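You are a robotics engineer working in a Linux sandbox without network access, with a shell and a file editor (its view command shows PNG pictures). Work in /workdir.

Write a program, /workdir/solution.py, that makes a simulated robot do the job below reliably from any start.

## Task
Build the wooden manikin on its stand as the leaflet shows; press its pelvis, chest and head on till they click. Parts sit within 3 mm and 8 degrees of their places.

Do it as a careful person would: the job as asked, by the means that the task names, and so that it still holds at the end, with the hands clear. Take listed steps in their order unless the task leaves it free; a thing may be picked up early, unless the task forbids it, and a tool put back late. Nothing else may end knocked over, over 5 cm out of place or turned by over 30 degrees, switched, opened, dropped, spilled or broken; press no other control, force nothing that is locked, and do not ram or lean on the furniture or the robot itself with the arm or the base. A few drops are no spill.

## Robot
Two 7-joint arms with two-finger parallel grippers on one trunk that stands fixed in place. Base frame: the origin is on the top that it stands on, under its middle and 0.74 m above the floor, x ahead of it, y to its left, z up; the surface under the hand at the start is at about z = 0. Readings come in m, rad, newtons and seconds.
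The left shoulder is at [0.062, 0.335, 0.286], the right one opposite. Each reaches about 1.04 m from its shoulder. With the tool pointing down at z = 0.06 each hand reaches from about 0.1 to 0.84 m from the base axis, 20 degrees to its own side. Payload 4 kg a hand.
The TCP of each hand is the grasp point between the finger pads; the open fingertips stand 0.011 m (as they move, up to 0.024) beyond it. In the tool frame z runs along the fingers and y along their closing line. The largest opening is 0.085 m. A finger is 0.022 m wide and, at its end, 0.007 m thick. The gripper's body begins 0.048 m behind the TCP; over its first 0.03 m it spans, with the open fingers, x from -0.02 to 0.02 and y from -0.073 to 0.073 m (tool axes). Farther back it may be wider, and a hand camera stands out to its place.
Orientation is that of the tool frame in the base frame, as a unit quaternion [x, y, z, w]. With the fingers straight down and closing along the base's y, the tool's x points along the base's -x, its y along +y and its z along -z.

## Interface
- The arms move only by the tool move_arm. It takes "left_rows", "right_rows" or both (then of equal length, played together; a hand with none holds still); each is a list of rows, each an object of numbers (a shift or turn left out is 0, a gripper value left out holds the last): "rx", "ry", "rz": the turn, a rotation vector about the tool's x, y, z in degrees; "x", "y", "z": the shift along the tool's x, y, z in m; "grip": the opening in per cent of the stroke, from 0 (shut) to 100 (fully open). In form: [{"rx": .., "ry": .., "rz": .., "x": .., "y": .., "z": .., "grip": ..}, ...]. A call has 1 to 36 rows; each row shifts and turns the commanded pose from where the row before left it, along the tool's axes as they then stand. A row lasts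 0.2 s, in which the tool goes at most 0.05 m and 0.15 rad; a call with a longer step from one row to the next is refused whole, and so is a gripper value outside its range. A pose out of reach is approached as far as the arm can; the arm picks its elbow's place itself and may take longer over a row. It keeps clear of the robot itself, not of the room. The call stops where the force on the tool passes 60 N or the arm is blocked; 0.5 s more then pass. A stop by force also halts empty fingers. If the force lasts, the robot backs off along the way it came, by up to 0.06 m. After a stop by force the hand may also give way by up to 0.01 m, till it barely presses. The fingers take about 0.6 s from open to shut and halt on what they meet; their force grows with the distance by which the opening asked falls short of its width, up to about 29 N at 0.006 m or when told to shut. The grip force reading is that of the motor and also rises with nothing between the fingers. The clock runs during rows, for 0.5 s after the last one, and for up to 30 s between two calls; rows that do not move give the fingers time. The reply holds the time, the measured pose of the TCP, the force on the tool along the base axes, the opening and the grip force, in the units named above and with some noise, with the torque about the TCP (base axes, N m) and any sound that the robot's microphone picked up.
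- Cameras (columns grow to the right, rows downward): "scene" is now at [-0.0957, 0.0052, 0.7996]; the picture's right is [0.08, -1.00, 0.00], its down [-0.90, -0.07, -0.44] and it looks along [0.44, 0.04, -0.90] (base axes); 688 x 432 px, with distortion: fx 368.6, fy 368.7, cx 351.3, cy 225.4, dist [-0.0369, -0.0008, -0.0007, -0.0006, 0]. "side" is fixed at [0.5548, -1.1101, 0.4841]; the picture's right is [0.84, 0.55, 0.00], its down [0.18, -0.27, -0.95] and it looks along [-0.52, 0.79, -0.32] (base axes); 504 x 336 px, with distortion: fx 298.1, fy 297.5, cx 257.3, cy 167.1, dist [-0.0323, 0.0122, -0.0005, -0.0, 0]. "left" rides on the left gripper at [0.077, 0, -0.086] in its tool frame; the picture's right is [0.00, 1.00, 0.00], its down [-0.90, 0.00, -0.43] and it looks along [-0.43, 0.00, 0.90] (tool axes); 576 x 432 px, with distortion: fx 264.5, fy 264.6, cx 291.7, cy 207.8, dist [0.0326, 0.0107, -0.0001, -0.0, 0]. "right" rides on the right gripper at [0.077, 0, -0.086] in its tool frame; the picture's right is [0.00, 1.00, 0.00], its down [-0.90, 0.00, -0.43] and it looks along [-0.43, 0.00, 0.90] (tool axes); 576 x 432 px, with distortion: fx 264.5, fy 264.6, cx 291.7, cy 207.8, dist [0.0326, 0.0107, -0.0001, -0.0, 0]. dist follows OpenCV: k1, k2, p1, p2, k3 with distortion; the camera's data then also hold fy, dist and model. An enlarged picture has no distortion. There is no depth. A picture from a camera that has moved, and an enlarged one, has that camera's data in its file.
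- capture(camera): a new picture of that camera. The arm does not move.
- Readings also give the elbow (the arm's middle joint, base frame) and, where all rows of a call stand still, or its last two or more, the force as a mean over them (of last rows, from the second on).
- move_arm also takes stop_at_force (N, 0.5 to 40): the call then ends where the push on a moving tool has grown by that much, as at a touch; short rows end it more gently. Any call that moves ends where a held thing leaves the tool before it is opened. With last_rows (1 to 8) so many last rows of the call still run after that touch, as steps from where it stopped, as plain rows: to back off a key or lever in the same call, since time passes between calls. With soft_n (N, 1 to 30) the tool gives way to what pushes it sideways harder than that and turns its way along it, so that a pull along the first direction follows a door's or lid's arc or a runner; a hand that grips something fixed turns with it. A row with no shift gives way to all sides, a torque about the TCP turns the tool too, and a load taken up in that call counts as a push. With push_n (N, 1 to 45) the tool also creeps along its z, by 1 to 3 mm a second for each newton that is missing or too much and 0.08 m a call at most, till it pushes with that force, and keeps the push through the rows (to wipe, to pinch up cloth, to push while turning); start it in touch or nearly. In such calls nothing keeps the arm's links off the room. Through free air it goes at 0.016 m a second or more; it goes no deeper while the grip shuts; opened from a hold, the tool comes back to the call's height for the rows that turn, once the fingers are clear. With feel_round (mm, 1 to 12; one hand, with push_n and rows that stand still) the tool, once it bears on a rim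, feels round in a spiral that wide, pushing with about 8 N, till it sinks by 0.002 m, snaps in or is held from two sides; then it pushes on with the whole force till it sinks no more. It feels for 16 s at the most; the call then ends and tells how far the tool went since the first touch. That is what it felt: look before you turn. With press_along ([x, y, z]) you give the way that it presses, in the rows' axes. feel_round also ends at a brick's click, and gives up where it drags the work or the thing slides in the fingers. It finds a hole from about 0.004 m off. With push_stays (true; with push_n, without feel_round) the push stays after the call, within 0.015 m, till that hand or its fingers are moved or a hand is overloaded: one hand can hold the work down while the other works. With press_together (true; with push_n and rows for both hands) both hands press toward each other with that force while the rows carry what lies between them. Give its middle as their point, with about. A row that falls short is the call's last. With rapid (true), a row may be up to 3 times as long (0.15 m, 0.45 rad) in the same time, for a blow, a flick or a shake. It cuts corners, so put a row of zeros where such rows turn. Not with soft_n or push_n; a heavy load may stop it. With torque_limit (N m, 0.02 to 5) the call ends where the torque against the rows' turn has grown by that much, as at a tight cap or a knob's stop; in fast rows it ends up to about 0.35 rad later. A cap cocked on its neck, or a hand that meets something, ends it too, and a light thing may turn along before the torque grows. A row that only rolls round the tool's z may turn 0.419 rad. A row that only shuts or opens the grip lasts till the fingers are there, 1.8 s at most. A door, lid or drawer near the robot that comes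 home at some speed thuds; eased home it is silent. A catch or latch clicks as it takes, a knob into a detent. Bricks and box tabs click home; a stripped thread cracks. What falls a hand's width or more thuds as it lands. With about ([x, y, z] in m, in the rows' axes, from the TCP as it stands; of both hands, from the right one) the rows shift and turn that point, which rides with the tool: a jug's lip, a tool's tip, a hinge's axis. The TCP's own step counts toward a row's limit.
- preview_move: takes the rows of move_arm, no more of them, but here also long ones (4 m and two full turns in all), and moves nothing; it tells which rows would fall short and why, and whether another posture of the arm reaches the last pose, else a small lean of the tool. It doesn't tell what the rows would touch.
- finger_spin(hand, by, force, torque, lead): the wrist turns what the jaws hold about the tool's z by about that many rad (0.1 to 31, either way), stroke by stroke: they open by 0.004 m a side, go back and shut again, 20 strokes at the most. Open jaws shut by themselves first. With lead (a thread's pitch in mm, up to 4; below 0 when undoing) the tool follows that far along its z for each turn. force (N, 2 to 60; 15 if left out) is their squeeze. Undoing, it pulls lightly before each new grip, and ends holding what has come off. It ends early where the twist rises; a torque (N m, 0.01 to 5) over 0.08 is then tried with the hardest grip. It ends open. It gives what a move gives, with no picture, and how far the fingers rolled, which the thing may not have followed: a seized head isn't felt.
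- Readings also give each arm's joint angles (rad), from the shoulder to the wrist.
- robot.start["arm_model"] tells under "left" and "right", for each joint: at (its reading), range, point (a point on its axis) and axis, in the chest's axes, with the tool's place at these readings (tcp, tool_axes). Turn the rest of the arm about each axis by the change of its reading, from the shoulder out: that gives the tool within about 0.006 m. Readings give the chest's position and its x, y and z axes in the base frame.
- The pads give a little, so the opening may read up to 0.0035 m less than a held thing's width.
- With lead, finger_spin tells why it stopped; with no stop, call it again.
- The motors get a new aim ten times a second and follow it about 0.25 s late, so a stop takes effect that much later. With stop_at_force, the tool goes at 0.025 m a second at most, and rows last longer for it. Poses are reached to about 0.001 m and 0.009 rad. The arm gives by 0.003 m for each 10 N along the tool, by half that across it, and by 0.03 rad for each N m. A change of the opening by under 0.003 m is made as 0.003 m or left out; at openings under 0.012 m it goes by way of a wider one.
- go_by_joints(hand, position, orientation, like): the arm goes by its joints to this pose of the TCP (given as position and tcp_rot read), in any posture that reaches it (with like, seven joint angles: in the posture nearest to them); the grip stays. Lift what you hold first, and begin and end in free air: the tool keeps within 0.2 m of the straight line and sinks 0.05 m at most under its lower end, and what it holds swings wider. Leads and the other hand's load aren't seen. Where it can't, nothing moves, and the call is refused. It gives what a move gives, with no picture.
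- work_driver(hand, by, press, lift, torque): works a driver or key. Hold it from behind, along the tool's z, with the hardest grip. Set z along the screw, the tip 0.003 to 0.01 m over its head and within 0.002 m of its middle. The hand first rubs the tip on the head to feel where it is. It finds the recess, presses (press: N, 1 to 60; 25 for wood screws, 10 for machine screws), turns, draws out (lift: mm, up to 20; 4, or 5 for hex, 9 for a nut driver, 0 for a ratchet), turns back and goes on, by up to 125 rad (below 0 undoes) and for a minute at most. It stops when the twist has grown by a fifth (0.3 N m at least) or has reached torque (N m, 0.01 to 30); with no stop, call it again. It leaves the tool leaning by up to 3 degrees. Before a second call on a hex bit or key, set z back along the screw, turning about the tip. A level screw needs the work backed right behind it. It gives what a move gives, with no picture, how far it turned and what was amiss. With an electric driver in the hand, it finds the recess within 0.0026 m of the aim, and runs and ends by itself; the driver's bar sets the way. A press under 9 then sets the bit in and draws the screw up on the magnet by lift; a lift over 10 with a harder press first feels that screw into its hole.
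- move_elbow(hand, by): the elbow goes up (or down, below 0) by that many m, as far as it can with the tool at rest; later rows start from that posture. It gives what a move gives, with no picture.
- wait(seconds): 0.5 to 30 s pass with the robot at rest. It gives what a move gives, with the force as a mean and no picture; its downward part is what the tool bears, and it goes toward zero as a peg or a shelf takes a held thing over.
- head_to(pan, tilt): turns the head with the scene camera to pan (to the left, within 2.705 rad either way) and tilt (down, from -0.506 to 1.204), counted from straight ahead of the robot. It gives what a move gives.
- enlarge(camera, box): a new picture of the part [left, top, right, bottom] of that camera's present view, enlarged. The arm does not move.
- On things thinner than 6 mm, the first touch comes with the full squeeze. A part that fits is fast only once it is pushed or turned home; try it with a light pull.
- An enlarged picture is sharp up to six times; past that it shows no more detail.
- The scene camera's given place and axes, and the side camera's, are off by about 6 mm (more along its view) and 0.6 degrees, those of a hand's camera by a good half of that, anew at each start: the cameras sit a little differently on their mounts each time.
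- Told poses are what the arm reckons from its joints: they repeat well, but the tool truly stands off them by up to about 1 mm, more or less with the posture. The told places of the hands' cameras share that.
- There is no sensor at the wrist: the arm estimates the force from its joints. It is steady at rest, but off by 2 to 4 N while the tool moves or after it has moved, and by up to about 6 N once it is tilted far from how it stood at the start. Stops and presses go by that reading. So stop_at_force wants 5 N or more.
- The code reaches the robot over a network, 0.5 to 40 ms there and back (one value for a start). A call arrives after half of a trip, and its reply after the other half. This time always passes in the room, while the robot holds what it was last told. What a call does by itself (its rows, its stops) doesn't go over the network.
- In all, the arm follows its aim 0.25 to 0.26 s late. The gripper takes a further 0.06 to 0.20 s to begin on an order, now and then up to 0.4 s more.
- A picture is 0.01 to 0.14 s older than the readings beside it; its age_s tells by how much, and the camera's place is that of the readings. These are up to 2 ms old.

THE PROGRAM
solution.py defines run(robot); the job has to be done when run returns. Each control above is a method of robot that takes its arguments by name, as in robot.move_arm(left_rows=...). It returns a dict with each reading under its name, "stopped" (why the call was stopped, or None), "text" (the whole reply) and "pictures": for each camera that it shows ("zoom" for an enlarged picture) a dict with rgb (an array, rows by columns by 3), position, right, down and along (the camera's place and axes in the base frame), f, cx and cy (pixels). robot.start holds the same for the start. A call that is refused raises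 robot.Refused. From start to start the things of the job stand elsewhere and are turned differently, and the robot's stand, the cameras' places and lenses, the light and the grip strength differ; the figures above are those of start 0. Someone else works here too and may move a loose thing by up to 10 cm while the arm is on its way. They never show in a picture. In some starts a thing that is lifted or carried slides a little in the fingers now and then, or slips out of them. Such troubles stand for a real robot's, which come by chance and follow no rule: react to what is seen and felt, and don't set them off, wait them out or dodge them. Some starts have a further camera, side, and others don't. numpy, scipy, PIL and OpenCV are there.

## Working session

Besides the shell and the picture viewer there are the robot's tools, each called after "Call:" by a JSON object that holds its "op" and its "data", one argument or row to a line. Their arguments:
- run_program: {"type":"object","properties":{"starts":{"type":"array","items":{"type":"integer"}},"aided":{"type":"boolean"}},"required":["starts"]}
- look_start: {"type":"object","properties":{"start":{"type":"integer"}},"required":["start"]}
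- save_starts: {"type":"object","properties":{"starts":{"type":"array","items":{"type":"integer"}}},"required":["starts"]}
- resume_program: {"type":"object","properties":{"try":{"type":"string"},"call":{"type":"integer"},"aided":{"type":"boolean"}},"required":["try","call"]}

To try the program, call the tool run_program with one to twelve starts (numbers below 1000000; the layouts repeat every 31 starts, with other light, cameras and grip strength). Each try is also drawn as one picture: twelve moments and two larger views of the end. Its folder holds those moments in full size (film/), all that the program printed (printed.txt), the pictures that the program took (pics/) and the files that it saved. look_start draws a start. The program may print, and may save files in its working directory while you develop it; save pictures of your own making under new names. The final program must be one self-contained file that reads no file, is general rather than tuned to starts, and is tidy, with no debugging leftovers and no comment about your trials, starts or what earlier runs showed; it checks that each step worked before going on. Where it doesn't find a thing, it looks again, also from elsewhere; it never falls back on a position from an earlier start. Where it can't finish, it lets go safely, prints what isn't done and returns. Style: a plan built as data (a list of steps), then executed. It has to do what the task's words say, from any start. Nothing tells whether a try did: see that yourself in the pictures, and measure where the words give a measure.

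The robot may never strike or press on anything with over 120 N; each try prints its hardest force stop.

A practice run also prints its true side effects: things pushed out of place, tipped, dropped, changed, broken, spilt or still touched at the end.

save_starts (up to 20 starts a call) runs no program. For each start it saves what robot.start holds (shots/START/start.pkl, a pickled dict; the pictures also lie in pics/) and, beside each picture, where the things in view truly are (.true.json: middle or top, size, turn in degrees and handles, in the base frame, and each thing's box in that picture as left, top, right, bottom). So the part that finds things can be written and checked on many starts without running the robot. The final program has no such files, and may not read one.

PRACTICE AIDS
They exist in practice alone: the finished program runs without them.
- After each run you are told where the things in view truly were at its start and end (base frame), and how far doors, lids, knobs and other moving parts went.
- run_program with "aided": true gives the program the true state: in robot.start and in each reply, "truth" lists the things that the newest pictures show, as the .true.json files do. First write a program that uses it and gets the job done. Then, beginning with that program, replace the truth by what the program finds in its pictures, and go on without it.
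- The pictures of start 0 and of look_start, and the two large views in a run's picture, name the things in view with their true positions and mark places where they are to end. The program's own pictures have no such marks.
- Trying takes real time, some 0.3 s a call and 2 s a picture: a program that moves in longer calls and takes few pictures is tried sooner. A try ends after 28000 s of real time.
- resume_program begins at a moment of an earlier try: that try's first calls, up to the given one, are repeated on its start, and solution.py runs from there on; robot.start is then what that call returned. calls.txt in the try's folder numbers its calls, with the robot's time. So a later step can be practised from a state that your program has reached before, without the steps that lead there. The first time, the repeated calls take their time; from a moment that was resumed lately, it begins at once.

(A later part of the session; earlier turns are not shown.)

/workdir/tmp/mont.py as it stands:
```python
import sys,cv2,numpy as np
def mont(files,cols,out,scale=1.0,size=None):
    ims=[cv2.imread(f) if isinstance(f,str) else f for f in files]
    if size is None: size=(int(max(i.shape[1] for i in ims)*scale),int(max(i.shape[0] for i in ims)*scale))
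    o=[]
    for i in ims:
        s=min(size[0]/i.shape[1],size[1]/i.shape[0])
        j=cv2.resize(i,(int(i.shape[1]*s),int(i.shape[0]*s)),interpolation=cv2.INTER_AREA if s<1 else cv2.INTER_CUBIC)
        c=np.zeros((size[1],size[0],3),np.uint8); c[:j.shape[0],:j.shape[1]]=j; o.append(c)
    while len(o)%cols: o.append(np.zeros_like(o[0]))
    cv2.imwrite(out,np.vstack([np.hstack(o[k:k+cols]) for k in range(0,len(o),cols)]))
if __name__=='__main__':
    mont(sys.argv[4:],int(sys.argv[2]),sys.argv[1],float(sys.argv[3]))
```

```bash
cd /workdir; cut -c1-330 runs/013_start1/log.txt | grep -v "check_load\|bring\|choose\|let_go" | sed -n '5,200p'
```

```text
   84 c84   14
   84 c84   put put on the left foot
   85 c84    pick G(left foot@[162.71 122.11  16.3 ] w8.0 gap13.0 cost2.2 z[ 0.09  0.42 -0.9 ] rise12)
   91 c91     fit1 pick foot d[-0.5  0.2 -0. ] r[0.2 0.2 0.7] 138/139,143/145 
   91 c93       > move_arm left {'stop_at_force': 8} None [] pos [168.9 109.5  45. ] F [-0.5 -0.9  0.1]
   94 c97    seat left put on the left foot 
   96 c102    thread left put on the left foot
   96 c102     sight left put on the left foot
  100 c106      fit4 measure foot d[-0.1 -0.2  0. ] r[ 0.3 -0.5 -0. ] 93/101,90/91 | stand d[-0.   0.2 -0.2] r[-0.  0. -0.] 91/100,77/77 doubt 0.183
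  115 c110      fit5 measure foot d[-0.1 -0.3  0.2] r[-0.4 -0.4  1.1] 95/103,91/103,87/90 | stand d[-0.1  0.2 -0.1] r[ 0.  0. -0.] 89/98,108/112,77/77 doubt 0.111
  122 c114      fit6 measure foot d[-0.  -0.3  0.1] r[-0.3 -0.4  1.3] 96/103,89/102,82/87,87/90 | stand d[-0.1  0.2 -0.1] r[ 0.  0. -0.] 89/98,107/111,90/96,76/76 doubt 0.097
  122 c114     settle left  0.0003
  142 c167     settled in 25 miss [ 0.55 -0.67  0.57] rot [-0.05  0.07 -0.08] exact [245.91  11.17  63.05]
  142 c168       > move_arm left {'stop_at_force': 6} None [] pos [247.1  11.1  56. ] F [ 4.3 -1.3  0.5]
  143 c170     fit7 measure foot d[ 0.  -0.1 -0.2] r[ 0.1 -0.2  0.8] 90/91,81/84 | stand d[-0.  -0.1  0. ] r[-0. -0.  0.] 76/77,81/88 doubt 0.175
  143 c171     height_left 0.7 exact [245.9   11.24  55.69]
  144 c175    fit8 measure foot d[-0.1  0.  -0.1] r[-0.1 -0.3  0.8] 136/145,133/138 | stand d[ 0.1 -0.1 -0.1] r[-0.1 -0.  -0. ] 96/99,79/86 doubt 0.146
  146 c178  put put on the right foot
  147 c178   pick G(right foot@[ 167.93 -260.95   16.33] w5.9 gap10.9 cost5.5 z[-0.25 -0.57 -0.78] rise12)
  152 c188    fit9 pick foot d[-0.  -0.2 -0.4] r[-0.   0.3 -0.3] 111/115,114/117 
  153 c190      > move_arm right {'stop_at_force': 8} None [] pos [ 179.8 -238.3   44.2] F [2.8 2.4 1.3]
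  155 c194   seat right put on the right foot 
  159 c199    thread right put on the right foot
  159 c199     sight right put on the right foot
  163 c202      fit12 measure foot d[ 0.3 -0.4  0.1] r[-0.5 -0.   0.2] 98/105,63/63 | stand d[ 0.1  0.4 -0. ] r[ 0.  0. -0.] 79/82,76/79 doubt 0.128
  173 c207      fit13 measure foot d[ 0.4 -0.5  0.1] r[-0.2  0.1  0. ] 95/103,83/101,64/64 | stand d[ 0.2  0.4 -0. ] r[-0.  0.  0.] 79/82,88/88,75/78 doubt 0.105
  184 c213      fit14 measure foot d[ 0.4 -0.6  0.2] r[-0.2  0.   0.1] 92/102,83/101,89/92,64/64 | stand d[0.3 0.3 0. ] r[-0.  0.  0.] 79/82,88/88,81/84,75/78 doubt 0.086
  184 c213     settle right  0.0003
  186 c219     settled in 2 miss [-0.06  0.05  0.24] rot [ 0.13 -0.01 -0.12] exact [266.04  59.58  62.2 ]
  187 c220       > move_arm right {'stop_at_force': 6} None [] pos [265.5  59.8  55. ] F [0.3 1.3 1.9]
  187 c222     fit15 measure foot d[ 0.1  0.2 -0. ] r[ 0.   0.1 -0.4] 81/86,63/64 | stand d[-0.  -0.4 -0.2] r[ 0. -0. -0.] 69/69,58/69 doubt 0.149
  188 c223     height_left 1.0 exact [266.03  59.57  55.05]
  189 c227    fit16 measure foot d[-0.   0.3 -0.3] r[-0.2 -0.2 -0.5] 102/103,115/116 | stand d[-0.  -0.2 -0.1] r[ 0.  0. -0.] 50/50,55/65 doubt 0.131
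  191 c229  put put on the left shin
  191 c229   pick G(left shin@[121.39 198.67  35.2 ] w20.1 gap25.1 cost0.8 z[-0.23  0.57 -0.79] rise15)
  197 c239    fit17 pick shin d[-0.5 -0.4  0.2] r[-0.1  0.  -0.6] 186/187,194/201 
  198 c241      > move_arm left {'stop_at_force': 8} None [] pos [124.8 189.5  54.1] F [ 2.1  0.2 -0.6]
  200 c245   seat left put on the left shin 
  203 c250    thread left put on the left shin
  203 c250     sight left put on the left shin
  210 c254      fit20 measure shin d[ 0.4 -0.3  0.2] r[-0.1  0.5  0.2] 64/73,56/56 | foot d[-0.1 -0.2 -0. ] r[0.5 0.3 0.6] 85/91,102/103 doubt 0.528
  215 c258      fit21 measure shin d[0.3 0.2 0.2] r[-0.4  0.1 -0. ] 62/73,63/63,57/59 | foot d[ 0.1 -0.2  0.2] r[0.2 0.2 0.2] 85/91,96/96,102/103 doubt 0.193
  215 c258     settle left  0.0008
  217 c262     settled in 1 miss [-0.08  0.28 -0.63] rot [ 0.07  0.1  -0.  ] exact [253.42  14.13  99.01]
  217 c263       > move_arm left {'stop_at_force': 6} None [] pos [254.4  13.7  87.1] F [0.5 1.  1.1]
  218 c265     fit22 measure shin d[-0.1  0.   0.1] r[-0.  -0.2 -0.1] 40/45,59/59 | foot d[-0.   0.   0.2] r[ 0.4 -0.2 -0.4] 96/99,78/79 doubt 0.173
  219 c266     height_left 0.5 exact [253.1   13.73  87.05]
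  220 c270    fit23 measure shin d[-0.   0.3 -0.1] r[-0.  -0.1 -0. ] 112/119,119/119 | foot d[0.  0.  0.3] r[-0.2 -0.2 -0.2] 99/102,83/84 doubt 0.146
  222 c273  put put on the right shin
  222 c273   pick G(right shin@[174.75 263.4   35.36] w20.1 gap34.1 cost1.0 z[-0.29  0.02 -0.96] rise15)
  227 c283    fit24 pick shin d[-0.6  0.2  0.3] r[-0.1  0.1 -0.4] 94/94,86/95 
  227 c285      > move_arm right {'stop_at_force': 8} None [] pos [176.1 263.7  52.3] F [ 0.9 -0.4  2.5]
  229 c289   seat right put on the right shin 
  236 c294    thread right put on the right shin
  236 c294     sight right put on the right shin
  240 c297      fit27 measure shin d[-0.1 -0.1 -0.3] r[-0.8  0.5 -0.1] 42/51,28/43 | foot d[ 0.2  0.1 -0.1] r[-0.   0.3  0.6] 100/111,49/58 doubt 0.589
  242 c301      fit28 measure shin d[-0.2  0.4 -0.3] r[ 0.3  0.2 -0.8] 42/64,78/80,27/44 | foot d[ 0.1 -0.1  0.2] r[0.4 0.4 0.5] 98/111,110/111,50/60 doubt 0.153
  242 c301     settle right  0.0008
  244 c305     settled in 1 miss [0.28 0.28 0.17] rot [ 0.12 -0.17 -0.01] exact [250.    58.04  96.95]
  244 c306       > move_arm right {'stop_at_force': 6} None [] pos [249.3  58.1  85.7] F [2.5 0.6 1.3]
  245 c308     fit29 measure shin d[ 0.  -0.1 -0.1] r[-0.2 -0.2 -0.3] 65/66,20/36 | foot d[-0.1 -0.2  0.4] r[ 0.2  0.1 -0.1] 79/80,36/43 doubt 0.320
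  246 c309     height_left -0.1 exact [250.12  57.94  85.64]
  247 c313    fit30 measure shin d[-0.3 -0.1 -0.2] r[-0.1 -0.3 -0.1] 148/152,50/59 | foot d[-0.1 -0.2  0.2] r[-0.1 -0.1  0. ] 79/80,61/81 doubt 0.324
  250 c316  put put on the left thigh
  250 c316   pick G(left thigh@[ 435.24 -176.14   35.33] w23.5 gap28.5 cost0.6 z[ 0.14  0.05 -0.99] rise15)
  257 c326    fit31 pick thigh d[-0.2  0.2  0.4] r[-0.1  0.2 -0.2] 134/149,148/156 
  258 c328      > move_arm left {'stop_at_force': 8} None [] pos [ 433.7 -175.3   49.2] F [-0.1 -2.2  0.2]
  260 c332   seat left put on the left thigh 
  263 c336    thread left put on the left thigh
  263 c336     sight left put on the left thigh
  268 c340      fit60 measure thigh d[ 0.3 -0.4  0.4] r[ 0.  -0.1  0.7] 52/69,38/43 | shin d[-0.2  0.  -0. ] r[-0.1  0.  -0. ] 71/73,41/43 doubt 0.577
  273 c342      fit61 measure thigh d[ 0.1 -0.1  0.2] r[-0.2 -0.2  0.5] 52/69,33/34,36/41 | shin d[-0.2 -0.  -0.2] r[-0.1 -0.  -0. ] 72/73,112/114,41/42 doubt 0.145
  273 c342     settle left  0.0008
  275 c346     settled in 1 miss [-0.26 -0.08 -0.15] rot [-0.01  0.09 -0.02] exact [248.6   23.03 155.65]
  275 c347       > move_arm left {'stop_at_force': 6} None [] pos [249.6  22.9 144.5] F [ 0.1  0.4 -0.5]
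  276 c349     fit62 measure thigh d[ 0.1 -0.1  0.3] r[0.3 0.1 0. ] 36/47,17/17 | shin d[-0.2  0.  -0.1] r[ 0.1 -0.2  0.1] 46/49,94/95 doubt 0.212
  276 c350     height_left 1.2 exact [248.41  23.02 144.14]
  278 c354    fit63 measure thigh d[-0.   0.1  0.2] r[-0.  -0.1 -0.5] 95/97,93/97 | shin d[-0.1 -0.1 -0.2] r[ 0.1 -0.2  0.1] 32/32,94/98 doubt 0.215
  280 c358  put put on the right thigh
  280 c358   pick G(right thigh@[213.43 222.08  49.62] w23.5 gap28.5 cost0.8 z[-0.09 -0.29 -0.95] rise15)
  286 c369    fit64 pick thigh d[-0.3  0.6 -0. ] r[0.  0.1 2.2] 164/166,173/173 
  287 c371      > move_arm right {'stop_at_force': 8} None [] pos [214.6 227.8  69.9] F [1.5 0.1 2.8]
  289 c375   seat right put on the right thigh 
  291 c379    thread right put on the right thigh
  291 c379     sight right put on the right thigh
  293 c382      fit67 measure thigh d[0.5 0.4 0.7] r[-0.5  0.3  0.3] 82/82,38/39 | shin d[-0.4  0.3  0.1] r[ 0.5  0.2 -0.1] 91/99,52/56 doubt 0.701
  299 c384      fit68 measure thigh d[0.5 0.4 0.8] r[-0.6  0.3 -0.1] 83/83,76/76,38/39 | shin d[-0.3  0.2  0.2] r[ 0.3  0.4 -0.1] 92/100,97/97,52/56 doubt 0.107
  299 c384     settle right  0.0008
  302 c390     settled in 2 miss [-0.21 -0.29  0.19] rot [ 0.24 -0.14 -0.01] exact [252.49  62.77 160.97]
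  302 c391       > move_arm right {'stop_at_force': 6} None [] pos [252.1  63.6 149.4] F [1.3 0.3 1.5]
  303 c393     fit69 measure thigh d[0.  0.  0.3] r[ 0.1 -0.1 -0.3] 57/57,34/34 | shin d[ 0.1  0.1 -0. ] r[-0.1 -0.1  0.1] 84/85,45/50 doubt 0.165
  304 c394     height_left 0.5 exact [252.58  63.07 149.59]
  305 c398    fit70 measure thigh d[0.  0.1 0. ] r[ 0.1 -0.1  0.2] 152/152,67/67 | shin d[-0.  -0.1 -0.2] r[-0.1 -0.3  0.1] 84/86,41/44 doubt 0.153
  306 c401  put put on the pelvis
  307 c401   pick G(left pelvis@[140.26 -27.44  12.51] w57.8 gap62.8 cost2.3 z[-0.1   0.74 -0.66] rise21)
  312 c411    fit71 pick pelvis d[-0.1  0.2 -0.2] r[0.2 1.  0.1] 280/283,253/282 
  313 c413      > move_arm left {'stop_at_force': 8} None [] pos [139.3 -14.6  23.6] F [ 1.6 -1.5 -0.5]
  315 c417   seat left put on the pelvis 
  322 c422    thread left put on the pelvis
  322 c422     sight left put on the pelvis
  328 c427      fit100 measure pelvis d[ 0.6 -0.  -0.1] r[0.2 0.6 1.9] 193/211,136/222 | thigh d[ 0.1 -0.1 -0.4] r[-0.  -0.1  0.7] 143/146,131/142 | thigh d[-0.2 -0.2 -0.4] r[-0.  -0.1  0. ] 114/121,72/143 doubt 0.480
  330 c429      fit101 measure pelvis d[ 0.3  0.2 -0.1] r[ 0.1 -0.3  1.5] 190/208,126/135,138/226 | thigh d[ 0.   0.  -0.4] r[-0.  -0.1  0.8] 141/147,54/56,131/142 | thigh d[-0.2 -0.1 -0.5] r[ 0.   0.1 -0.2] 114/121,62/66,75/143 doubt 0.398
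  333 c431      fit102 measure pelvis d[ 0.4  0.1 -0.1] r[ 0.1 -0.4  1.6] 190/208,126/135,173/188,134/225 | thigh d[ 0.1 -0.1 -0.5] r[-0.1  0.1  0.7] 142/147,55/56,108/152,132/142 | thigh d[-0.1 -0.2 -0.7] r[-0.1  0.1  0.1] 115/122,60/67,117/122,73/141 doubt 0.381
  333 c431     settle left  0.0005
  337 c441     settled in 4 miss [-0.18 -0.2  -0.09] rot [-0.06 -0.09 -0.17] exact [257.66  40.75 190.48]
  338 c442       > move_arm left {'stop_at_force': 6} None [] pos [258.9  40.4 174.2] F [0.8 0.2 5.1]
  339 c444     fit103 measure pelvis d[ 0.  -0.1  0.1] r[0.1 0.2 0.5] 103/185,146/159 | thigh d[ 0.1 -0.1  0. ] r[ 0.1  0.2 -0.1] 94/150,91/112 | thigh d[ 0.1 -0.1  0. ] r[-0.   0.1  0.2] 73/148,112/119 doubt 0.460
  339 c445     height_left 1.7 exact [257.67  40.27 174.2 ]
  341 c449    fit104 measure pelvis d[ 0.2 -0.2  1.7] r[0.  0.1 0.6] 128/222,183/184 | thigh d[-0.2  0.1 -0.1] r[ 0.   0.2 -0. ] 141/147,83/112 | thigh d[-0.1 -0.  -0.2] r[0.1 0.1 0.4] 95/147,127/134 doubt 0.442
  344 c453  press press the pelvis till it clicks
  347 c458      TEXT {'stopped': None, 't': 787.8} ['t: 787.8']
  347 c458     > move_arm left {'push_n': 10} None [] pos [249.5  39.8 244. ] F [ 0.   1.5 11.4]
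  349 c459      TEXT {'stopped': None, 't': 790.3, 'heard': 'snap'} ['t: 790.3', 'heard: snap']
  349 c459     > move_arm left {'push_n': 18} None ['heard: snap'] pos [250.1  39.1 243.1] F [-1.1  3.1 19.4]
  351 c460      TEXT {'stopped': None, 't': 792.8} ['t: 792.8']
  351 c460     > move_arm left {'push_n': 26} None [] pos [250.1  39.  243.1] F [-2.1  5.  26.5]
  353 c461      TEXT {'stopped': None, 't': 795.4} ['t: 795.4']
  353 c461     > move_arm left {'push_n': 34} None [] pos [250.2  38.8 243.1] F [-2.6  6.4 34.2]
  355 c462      TEXT {'stopped': None, 't': 797.9} ['t: 797.9']
  355 c462     > move_arm left {'push_n': 42} None [] pos [250.3  38.6 243. ] F [-3.6  8.4 41.6]
  356 c463   !! Trouble the left hand did not get through: None
  356 c463  survey 
  388 c492  press press the pelvis till it clicks
  392 c496      TEXT {'stopped': None, 't': 885.0} ['t: 885.0']
  392 c496     > move_arm left {'push_n': 10} None [] pos [248.8  40.  243.2] F [-0.1  0.9 10.4]
  394 c497      TEXT {'stopped': None, 't': 887.5} ['t: 887.5']
  394 c497     > move_arm left {'push_n': 18} None [] pos [248.8  39.9 243.1] F [-0.8  2.8 16.9]
  396 c498      TEXT {'stopped': None, 't': 890.0} ['t: 890.0']
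  396 c498     > move_arm left {'push_n': 26} None [] pos [248.8  39.8 243.1] F [-1.8  4.9 26. ]
  398 c499      TEXT {'stopped': None, 't': 892.5} ['t: 892.5']
  398 c499     > move_arm left {'push_n': 34} None [] pos [248.8  39.7 243. ] F [-3.1  5.4 35.4]
  399 c500      TEXT {'stopped': None, 't': 895.1} ['t: 895.1']
  399 c500     > move_arm left {'push_n': 42} None [] pos [248.8  39.5 243. ] F [-3.8  7.4 42.4]
  400 c501   !! Trouble the left hand did not get through: None
  400 c501  survey 
  430 c530  press press the pelvis till it clicks
  434 c534      TEXT {'stopped': None, 't': 986.2} ['t: 986.2']
  434 c534     > move_arm left {'push_n': 10} None [] pos [249.   40.6 243.3] F [-0.6  0.5  8.4]
  436 c535      TEXT {'stopped': None, 't': 988.7} ['t: 988.7']
  436 c535     > move_arm left {'push_n': 18} None [] pos [249.   40.4 243.3] F [-1.8  3.  18.2]
  437 c536      TEXT {'stopped': None, 't': 991.2} ['t: 991.2']
  437 c536     > move_arm left {'push_n': 26} None [] pos [249.   40.3 243.2] F [-2.6  5.2 25.9]
  439 c537      TEXT {'stopped': None, 't': 993.7} ['t: 993.7']
  439 c537     > move_arm left {'push_n': 34} None [] pos [249.1  39.9 243.2] F [-3.4  6.9 33.2]
  441 c538      TEXT {'stopped': None, 't': 996.3} ['t: 996.3']
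  441 c538     > move_arm left {'push_n': 42} None [] pos [249.2  39.8 243.1] F [-3.9  7.3 39.9]
  441 c539   !! Trouble the left hand did not get through: None
  441 c539  END Trouble('the left hand did not get through: None')
```

```bash
cd /workdir; cut -c1-200 runs/013_start4/log.txt | grep  "settled\|height_left\|!!\|pick G\|snap\|force': 6" | head -50; grep check_load runs/013_start*/log.txt | grep fit | cut -c1-130 | awk 'NR%4==0' | head -40
```

```text
   85 c82    pick G(left foot@[ 246.   -206.22   14.91] w5.8 gap10.8 cost2.2 z[ 0.31 -0.21 -0.93] rise12)
  134 c139     settled in 13 miss [-0.02 -0.    0.22] rot [-0.26 -0.15  0.17] exact [258.39 114.42  62.96]
  135 c140       > move_arm left {'stop_at_force': 6} None [] pos [257.5 113.2  54.9] F [-1.2  1.5  0.4]
  136 c143     height_left 0.1 exact [258.18 114.43  54.78]
  140 c148   pick G(left foot@[159.82  20.65  15.02] w5.8 gap10.8 cost5.9 z[-0.49  0.07 -0.87] rise12)
  142 c148    !! NoWay the right arm has no free way
  173 c176   pick G(right foot@[159.55  20.61  15.35] w5.9 gap10.9 cost2.8 z[-0.36 -0.19 -0.91] rise12)
  199 c219     settled in 6 miss [ 0.11 -0.06 -0.11] rot [-0.1   0.09  0.11] exact [249.34 163.54  67.82]
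  200 c220       > move_arm right {'stop_at_force': 6} None [] pos [249.7 163.6  60.2] F [ 0.8 -1.1 -0.4]
  201 c223     height_left 0.6 exact [249.06 163.6   59.99]
  205 c229   pick G(left shin@[413.37 -24.22  34.65] w20.1 gap25.1 cost0.7 z[ 0.37  0.04 -0.93] rise15)
  232 c262     settled in 1 miss [ 0.26 -0.25 -0.02] rot [ 0.05 -0.09  0.02] exact [253.46 118.45 101.62]
  233 c263       > move_arm left {'stop_at_force': 6} None [] pos [252.8 117.4  90.4] F [-1.5 -0.3  0.9]
  234 c266     height_left 0.5 exact [253.52 118.47  90.21]
  238 c274   pick G(right shin@[127.09 -37.81  35.43] w20.0 gap25.0 cost0.9 z[-0.36 -0.21 -0.91] rise15)
  258 c307     settled in 1 miss [-0.03 -0.19  0.01] rot [ 0.15  0.18 -0.04] exact [251.12 161.73  88.13]
  259 c308       > move_arm right {'stop_at_force': 6} None [] pos [251.7 161.9  76.4] F [1.8 0.3 0.1]
  260 c311     height_left 0.1 exact [251.02 161.65  75.99]
  263 c318   pick G(left thigh@[406.19 263.08  34.29] w23.5 gap28.5 cost0.5 z[-0.13  0.21 -0.97] rise15)
  315 c397     settled in 25 miss [-1.31  0.7  -0.14] rot [-2.63  0.57  0.48] exact [251.55 118.19 149.18]
  316 c398       > move_arm left {'stop_at_force': 6} None [] pos [251.7 118.2 137.4] F [-0.1  0.2  0.1]
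  317 c401     height_left 0.9 exact [252.72 119.16 136.91]
  323 c408   pick G(right thigh@[234.6  293.03  49.51] w23.5 gap28.5 cost0.9 z[ 0.14  0.19 -0.97] rise15)
  342 c438     settled in 1 miss [-0.05 -0.16 -0.33] rot [0.1  0.25 0.07] exact [248.75 155.78 156.03]
  342 c439       > move_arm right {'stop_at_force': 6} None [] pos [249.7 156.  145. ] F [ 0.3 -1.  -0.6]
  343 c442     height_left 0.8 exact [248.84 155.66 144.33]
  346 c448   pick G(left pelvis@[141.88 453.95  11.54] w57.8 gap71.8 cost1.1 z[-0.47 -0.57 -0.67] rise21)
  381 c485     settled in 3 miss [-0.15 -0.01 -0.19] rot [-0.25 -0.07  0.05] exact [259.77 139.75 185.58]
  382 c486       > move_arm left {'stop_at_force': 6} None [] pos [258.3 139.1 169.6] F [-1.3  0.8  4.3]
  383 c489     height_left 1.6 exact [259.5  140.26 169.14]
  397 c505      TEXT {'stopped': None, 't': 870.9, 'heard': 'snap'} ['t: 870.9', 'heard: snap']
  397 c505     > move_arm left {'push_n': 26} None ['heard: snap'] pos [250.5 138.2 243. ] F [-1.5  2.8 26.7]
  401 c508   !! Trouble the left hand did not get through: None
  443 c546   !! Trouble the left hand did not get through: None
runs/013_start1/log.txt:  158 c197      fit11 check_load foot d[ 0.3 -0.7 -0.2] r[1.5 0.1 5.7] 64/64 
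runs/013_start1/log.txt:  235 c292      fit26 check_load shin d[-0.7 -0.1 -0.2] r[-0.2 -0.1  0.2] 56/63 
runs/013_start1/log.txt:  260 c332     fit35 check_load thigh d[ 3.8  0.  -1. ] r[ 0.7 -7.6 -0.3] 34/121 
runs/013_start1/log.txt:  260 c332     fit39 check_load thigh d[0.3 0.3 1.2] r[-0.2  4.2  0.1] 20/102 
runs/013_start1/log.txt:  260 c332     fit43 check_load thigh d[-0.3 -0.2 -0.8] r[ 0.9 -0.8 -0.7] 18/129 
runs/013_start1/log.txt:  260 c332     fit47 check_load thigh d[-1.  -0.2  3.8] r[ 0.4  5.7 -1. ] 24/122 
runs/013_start1/log.txt:  260 c332     fit51 check_load thigh d[-0.3  0.6  0.8] r[ 0.6 -1.   0.8] 16/99 
runs/013_start1/log.txt:  260 c332     fit55 check_load thigh d[-0.1 -1.   2.2] r[-0.2  3.3  0.4] 12/117 
runs/013_start1/log.txt:  262 c334      fit59 check_load thigh d[ 0.3  0.2 -0.3] r[-0.  -0.3 -0.5] 95/116 
runs/013_start1/log.txt:  321 c420      fit73 check_load pelvis d[-0.6 -0.1  0.4] r[1.1 2.6 1.6] 130/244 
runs/013_start1/log.txt:  321 c420      fit77 check_load pelvis d[ 2.5 -0.  -6.7] r[ 1.2 -7.2  1.2] 94/249 
runs/013_start1/log.txt:  321 c420      fit81 check_load pelvis d[-3.5  0.1  2.7] r[0.8 8.4 0.6] 39/259 
runs/013_start1/log.txt:  321 c420      fit85 check_load pelvis d[-8.2 -0.   4.9] r[ 0.9 19.5  2.1] 126/239 
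runs/013_start1/log.txt:  321 c420      fit89 check_load pelvis d[-0.4  0.4 -0.7] r[ 0.  -1.1 -0.6] 2/202 
runs/013_start1/log.txt:  321 c420      fit93 check_load pelvis d[-1.6  0.9 -0. ] r[ 1.8  3.5 -0.1] 19/203 
runs/013_start1/log.txt:  321 c420      fit97 check_load pelvis d[-4.8  0.  -0.7] r[ 0.2  7.  -0.6] 19/172 
runs/013_start4/log.txt:   97 c98       fit3 check_load foot d[ 0.   0.  -0.2] r[0.2 0.  0.3] 56/69 
runs/013_start4/log.txt:  215 c249      fit19 check_load shin d[ 0.2 -0.  -0.4] r[ 0.2 -0.3  0.3] 105/119 
runs/013_start4/log.txt:  271 c335      fit33 check_load thigh d[ 0.2 -0.1 -0.2] r[-0.  -0.4 -0.1] 114/124 
runs/013_start4/log.txt:  331 c425     fit42 check_load thigh d[-0.9  0.5 -2.5] r[ 1.1 -4.7 -0.5] 51/126 
runs/013_start4/log.txt:  331 c425     fit46 check_load thigh d[-1.6 -0.2  0.9] r[-0.   9.4  0.4] 59/117 
runs/013_start4/log.txt:  331 c425     fit50 check_load thigh d[-7.   0.5  6.1] r[ 0.9 12.5 -1.8] 15/163 
runs/013_start4/log.txt:  331 c425     fit54 check_load thigh d[-1.9 -0.2  1.5] r[ 0.   2.7 -0.7] 14/143 
runs/013_start4/log.txt:  331 c425     fit58 check_load thigh d[-0.2  0.3  0.1] r[0.2 0.2 0.5] 11/81 
runs/013_start4/log.txt:  332 c425     fit62 check_load thigh d[ 0.1  0.7 -0.4] r[ 0.  -0.7 -0.6] 9/144 
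runs/013_start4/log.txt:  335 c427      fit66 check_load thigh d[-0.4  0.1  0.4] r[0.1 0.7 0. ] 67/117 
runs/013_start4/log.txt:  335 c427      fit70 check_load thigh d[ 1.3  0.3 -1.7] r[-0.7 -6.6  0.9] 60/126 
runs/013_start4/log.txt:  335 c427      fit74 check_load thigh d[-1.5  1.3  0.4] r[2.9 4.5 0.1] 35/106 
runs/013_start4/log.txt:  335 c427      fit78 check_load thigh d[1.8 0.7 0.2] r[ 2.  -1.2  0.5] 10/87 
runs/013_start4/log.txt:  335 c427      fit82 check_load thigh d[ 1.3 -0.1  0.7] r[ 0.4 -0.2 -0.5] 44/142 
runs/013_start4/log.txt:  335 c427      fit86 check_load thigh d[0.5 0.7 0.6] r[ 0.9 -1.3  0.6] 7/108 
runs/013_start4/log.txt:  336 c427      fit90 check_load thigh d[-0.7  0.5  1.4] r[ 0.2 -1.5  0.3] 8/113 
runs/013_start4/log.txt:  359 c465      fit99 check_load pelvis d[-0.4  0.2 -0.6] r[ 2.9 -0.2 -2.1] 93/156 
runs/013_start4/log.txt:  359 c465      fit103 check_load pelvis d[5.8 0.2 1. ] r[ 1.3 -8.5 -1.4] 42/138 
runs/013_start4/log.txt:  359 c465      fit107 check_load pelvis d[ 0.4  0.2 -7.5] r[ 1.5 11.8 -1.4] 53/163 
runs/013_start4/log.txt:  359 c465      fit111 check_load pelvis d[-0.5  0.7  2.9] r[-1.3 -5.1  1.4] 12/176 
runs/013_start4/log.txt:  359 c465      fit115 check_load pelvis d[-0.   0.4  0.1] r[ 0.4  0.1 -0. ] 2/94 
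runs/013_start4/log.txt:  359 c465      fit119 check_load pelvis d[ 0.6 -0.8 -5.2] r[-1.2  7.7 -2.5] 9/189 
runs/013_start4/log.txt:  359 c465      fit123 check_load pelvis d[-1.7 -0.2  2.3] r[ 0.5 -4.5 -1.2] 8/194 
```

```bash
cd /workdir; grep -h "fit32 \|fit33 \|fit72 " runs/013_start1/log.txt | cut -c1-150; grep -h "fit40 \|fit41 \|fit97 \|fit98 " runs/013_start4/log.txt | cut -c1-150; python tmp/mont.py tmp/m.png 3 1 runs/013_start1/fits/{32,72,73}.jpg runs/013_start4/fits/{40,66,99}.jpg
```

```text
  260 c332     fit32 check_load thigh d[0.1 0.1 0.1] r[-0.6  0.3  0.2] 76/115 
  260 c332     fit33 check_load thigh d[-0.7  0.1 -2.4] r[-0.6  0.3  0.3] 59/113 
  315 c417     fit72 check_load pelvis d[ 0.2 -0.   0.1] r[-0.4 -0.3 -0. ] 234/247 
  331 c425     fit40 check_load thigh d[-0.9 -0.4 -2.4] r[-0.4  0.2  0.8] 71/123 
  331 c425     fit41 check_load thigh d[-2.9 -0.3 -0.9] r[-0.3  0.4  0.2] 46/125 
  351 c457    fit97 pick pelvis d[ 0.5 -0.5  1. ] r[1. 1. 0.] 245/252,180/202 
  354 c463     fit98 check_load pelvis d[-0.7  0.2 -0.4] r[ 0.9 -0.1 -0.2] 148/161 
```

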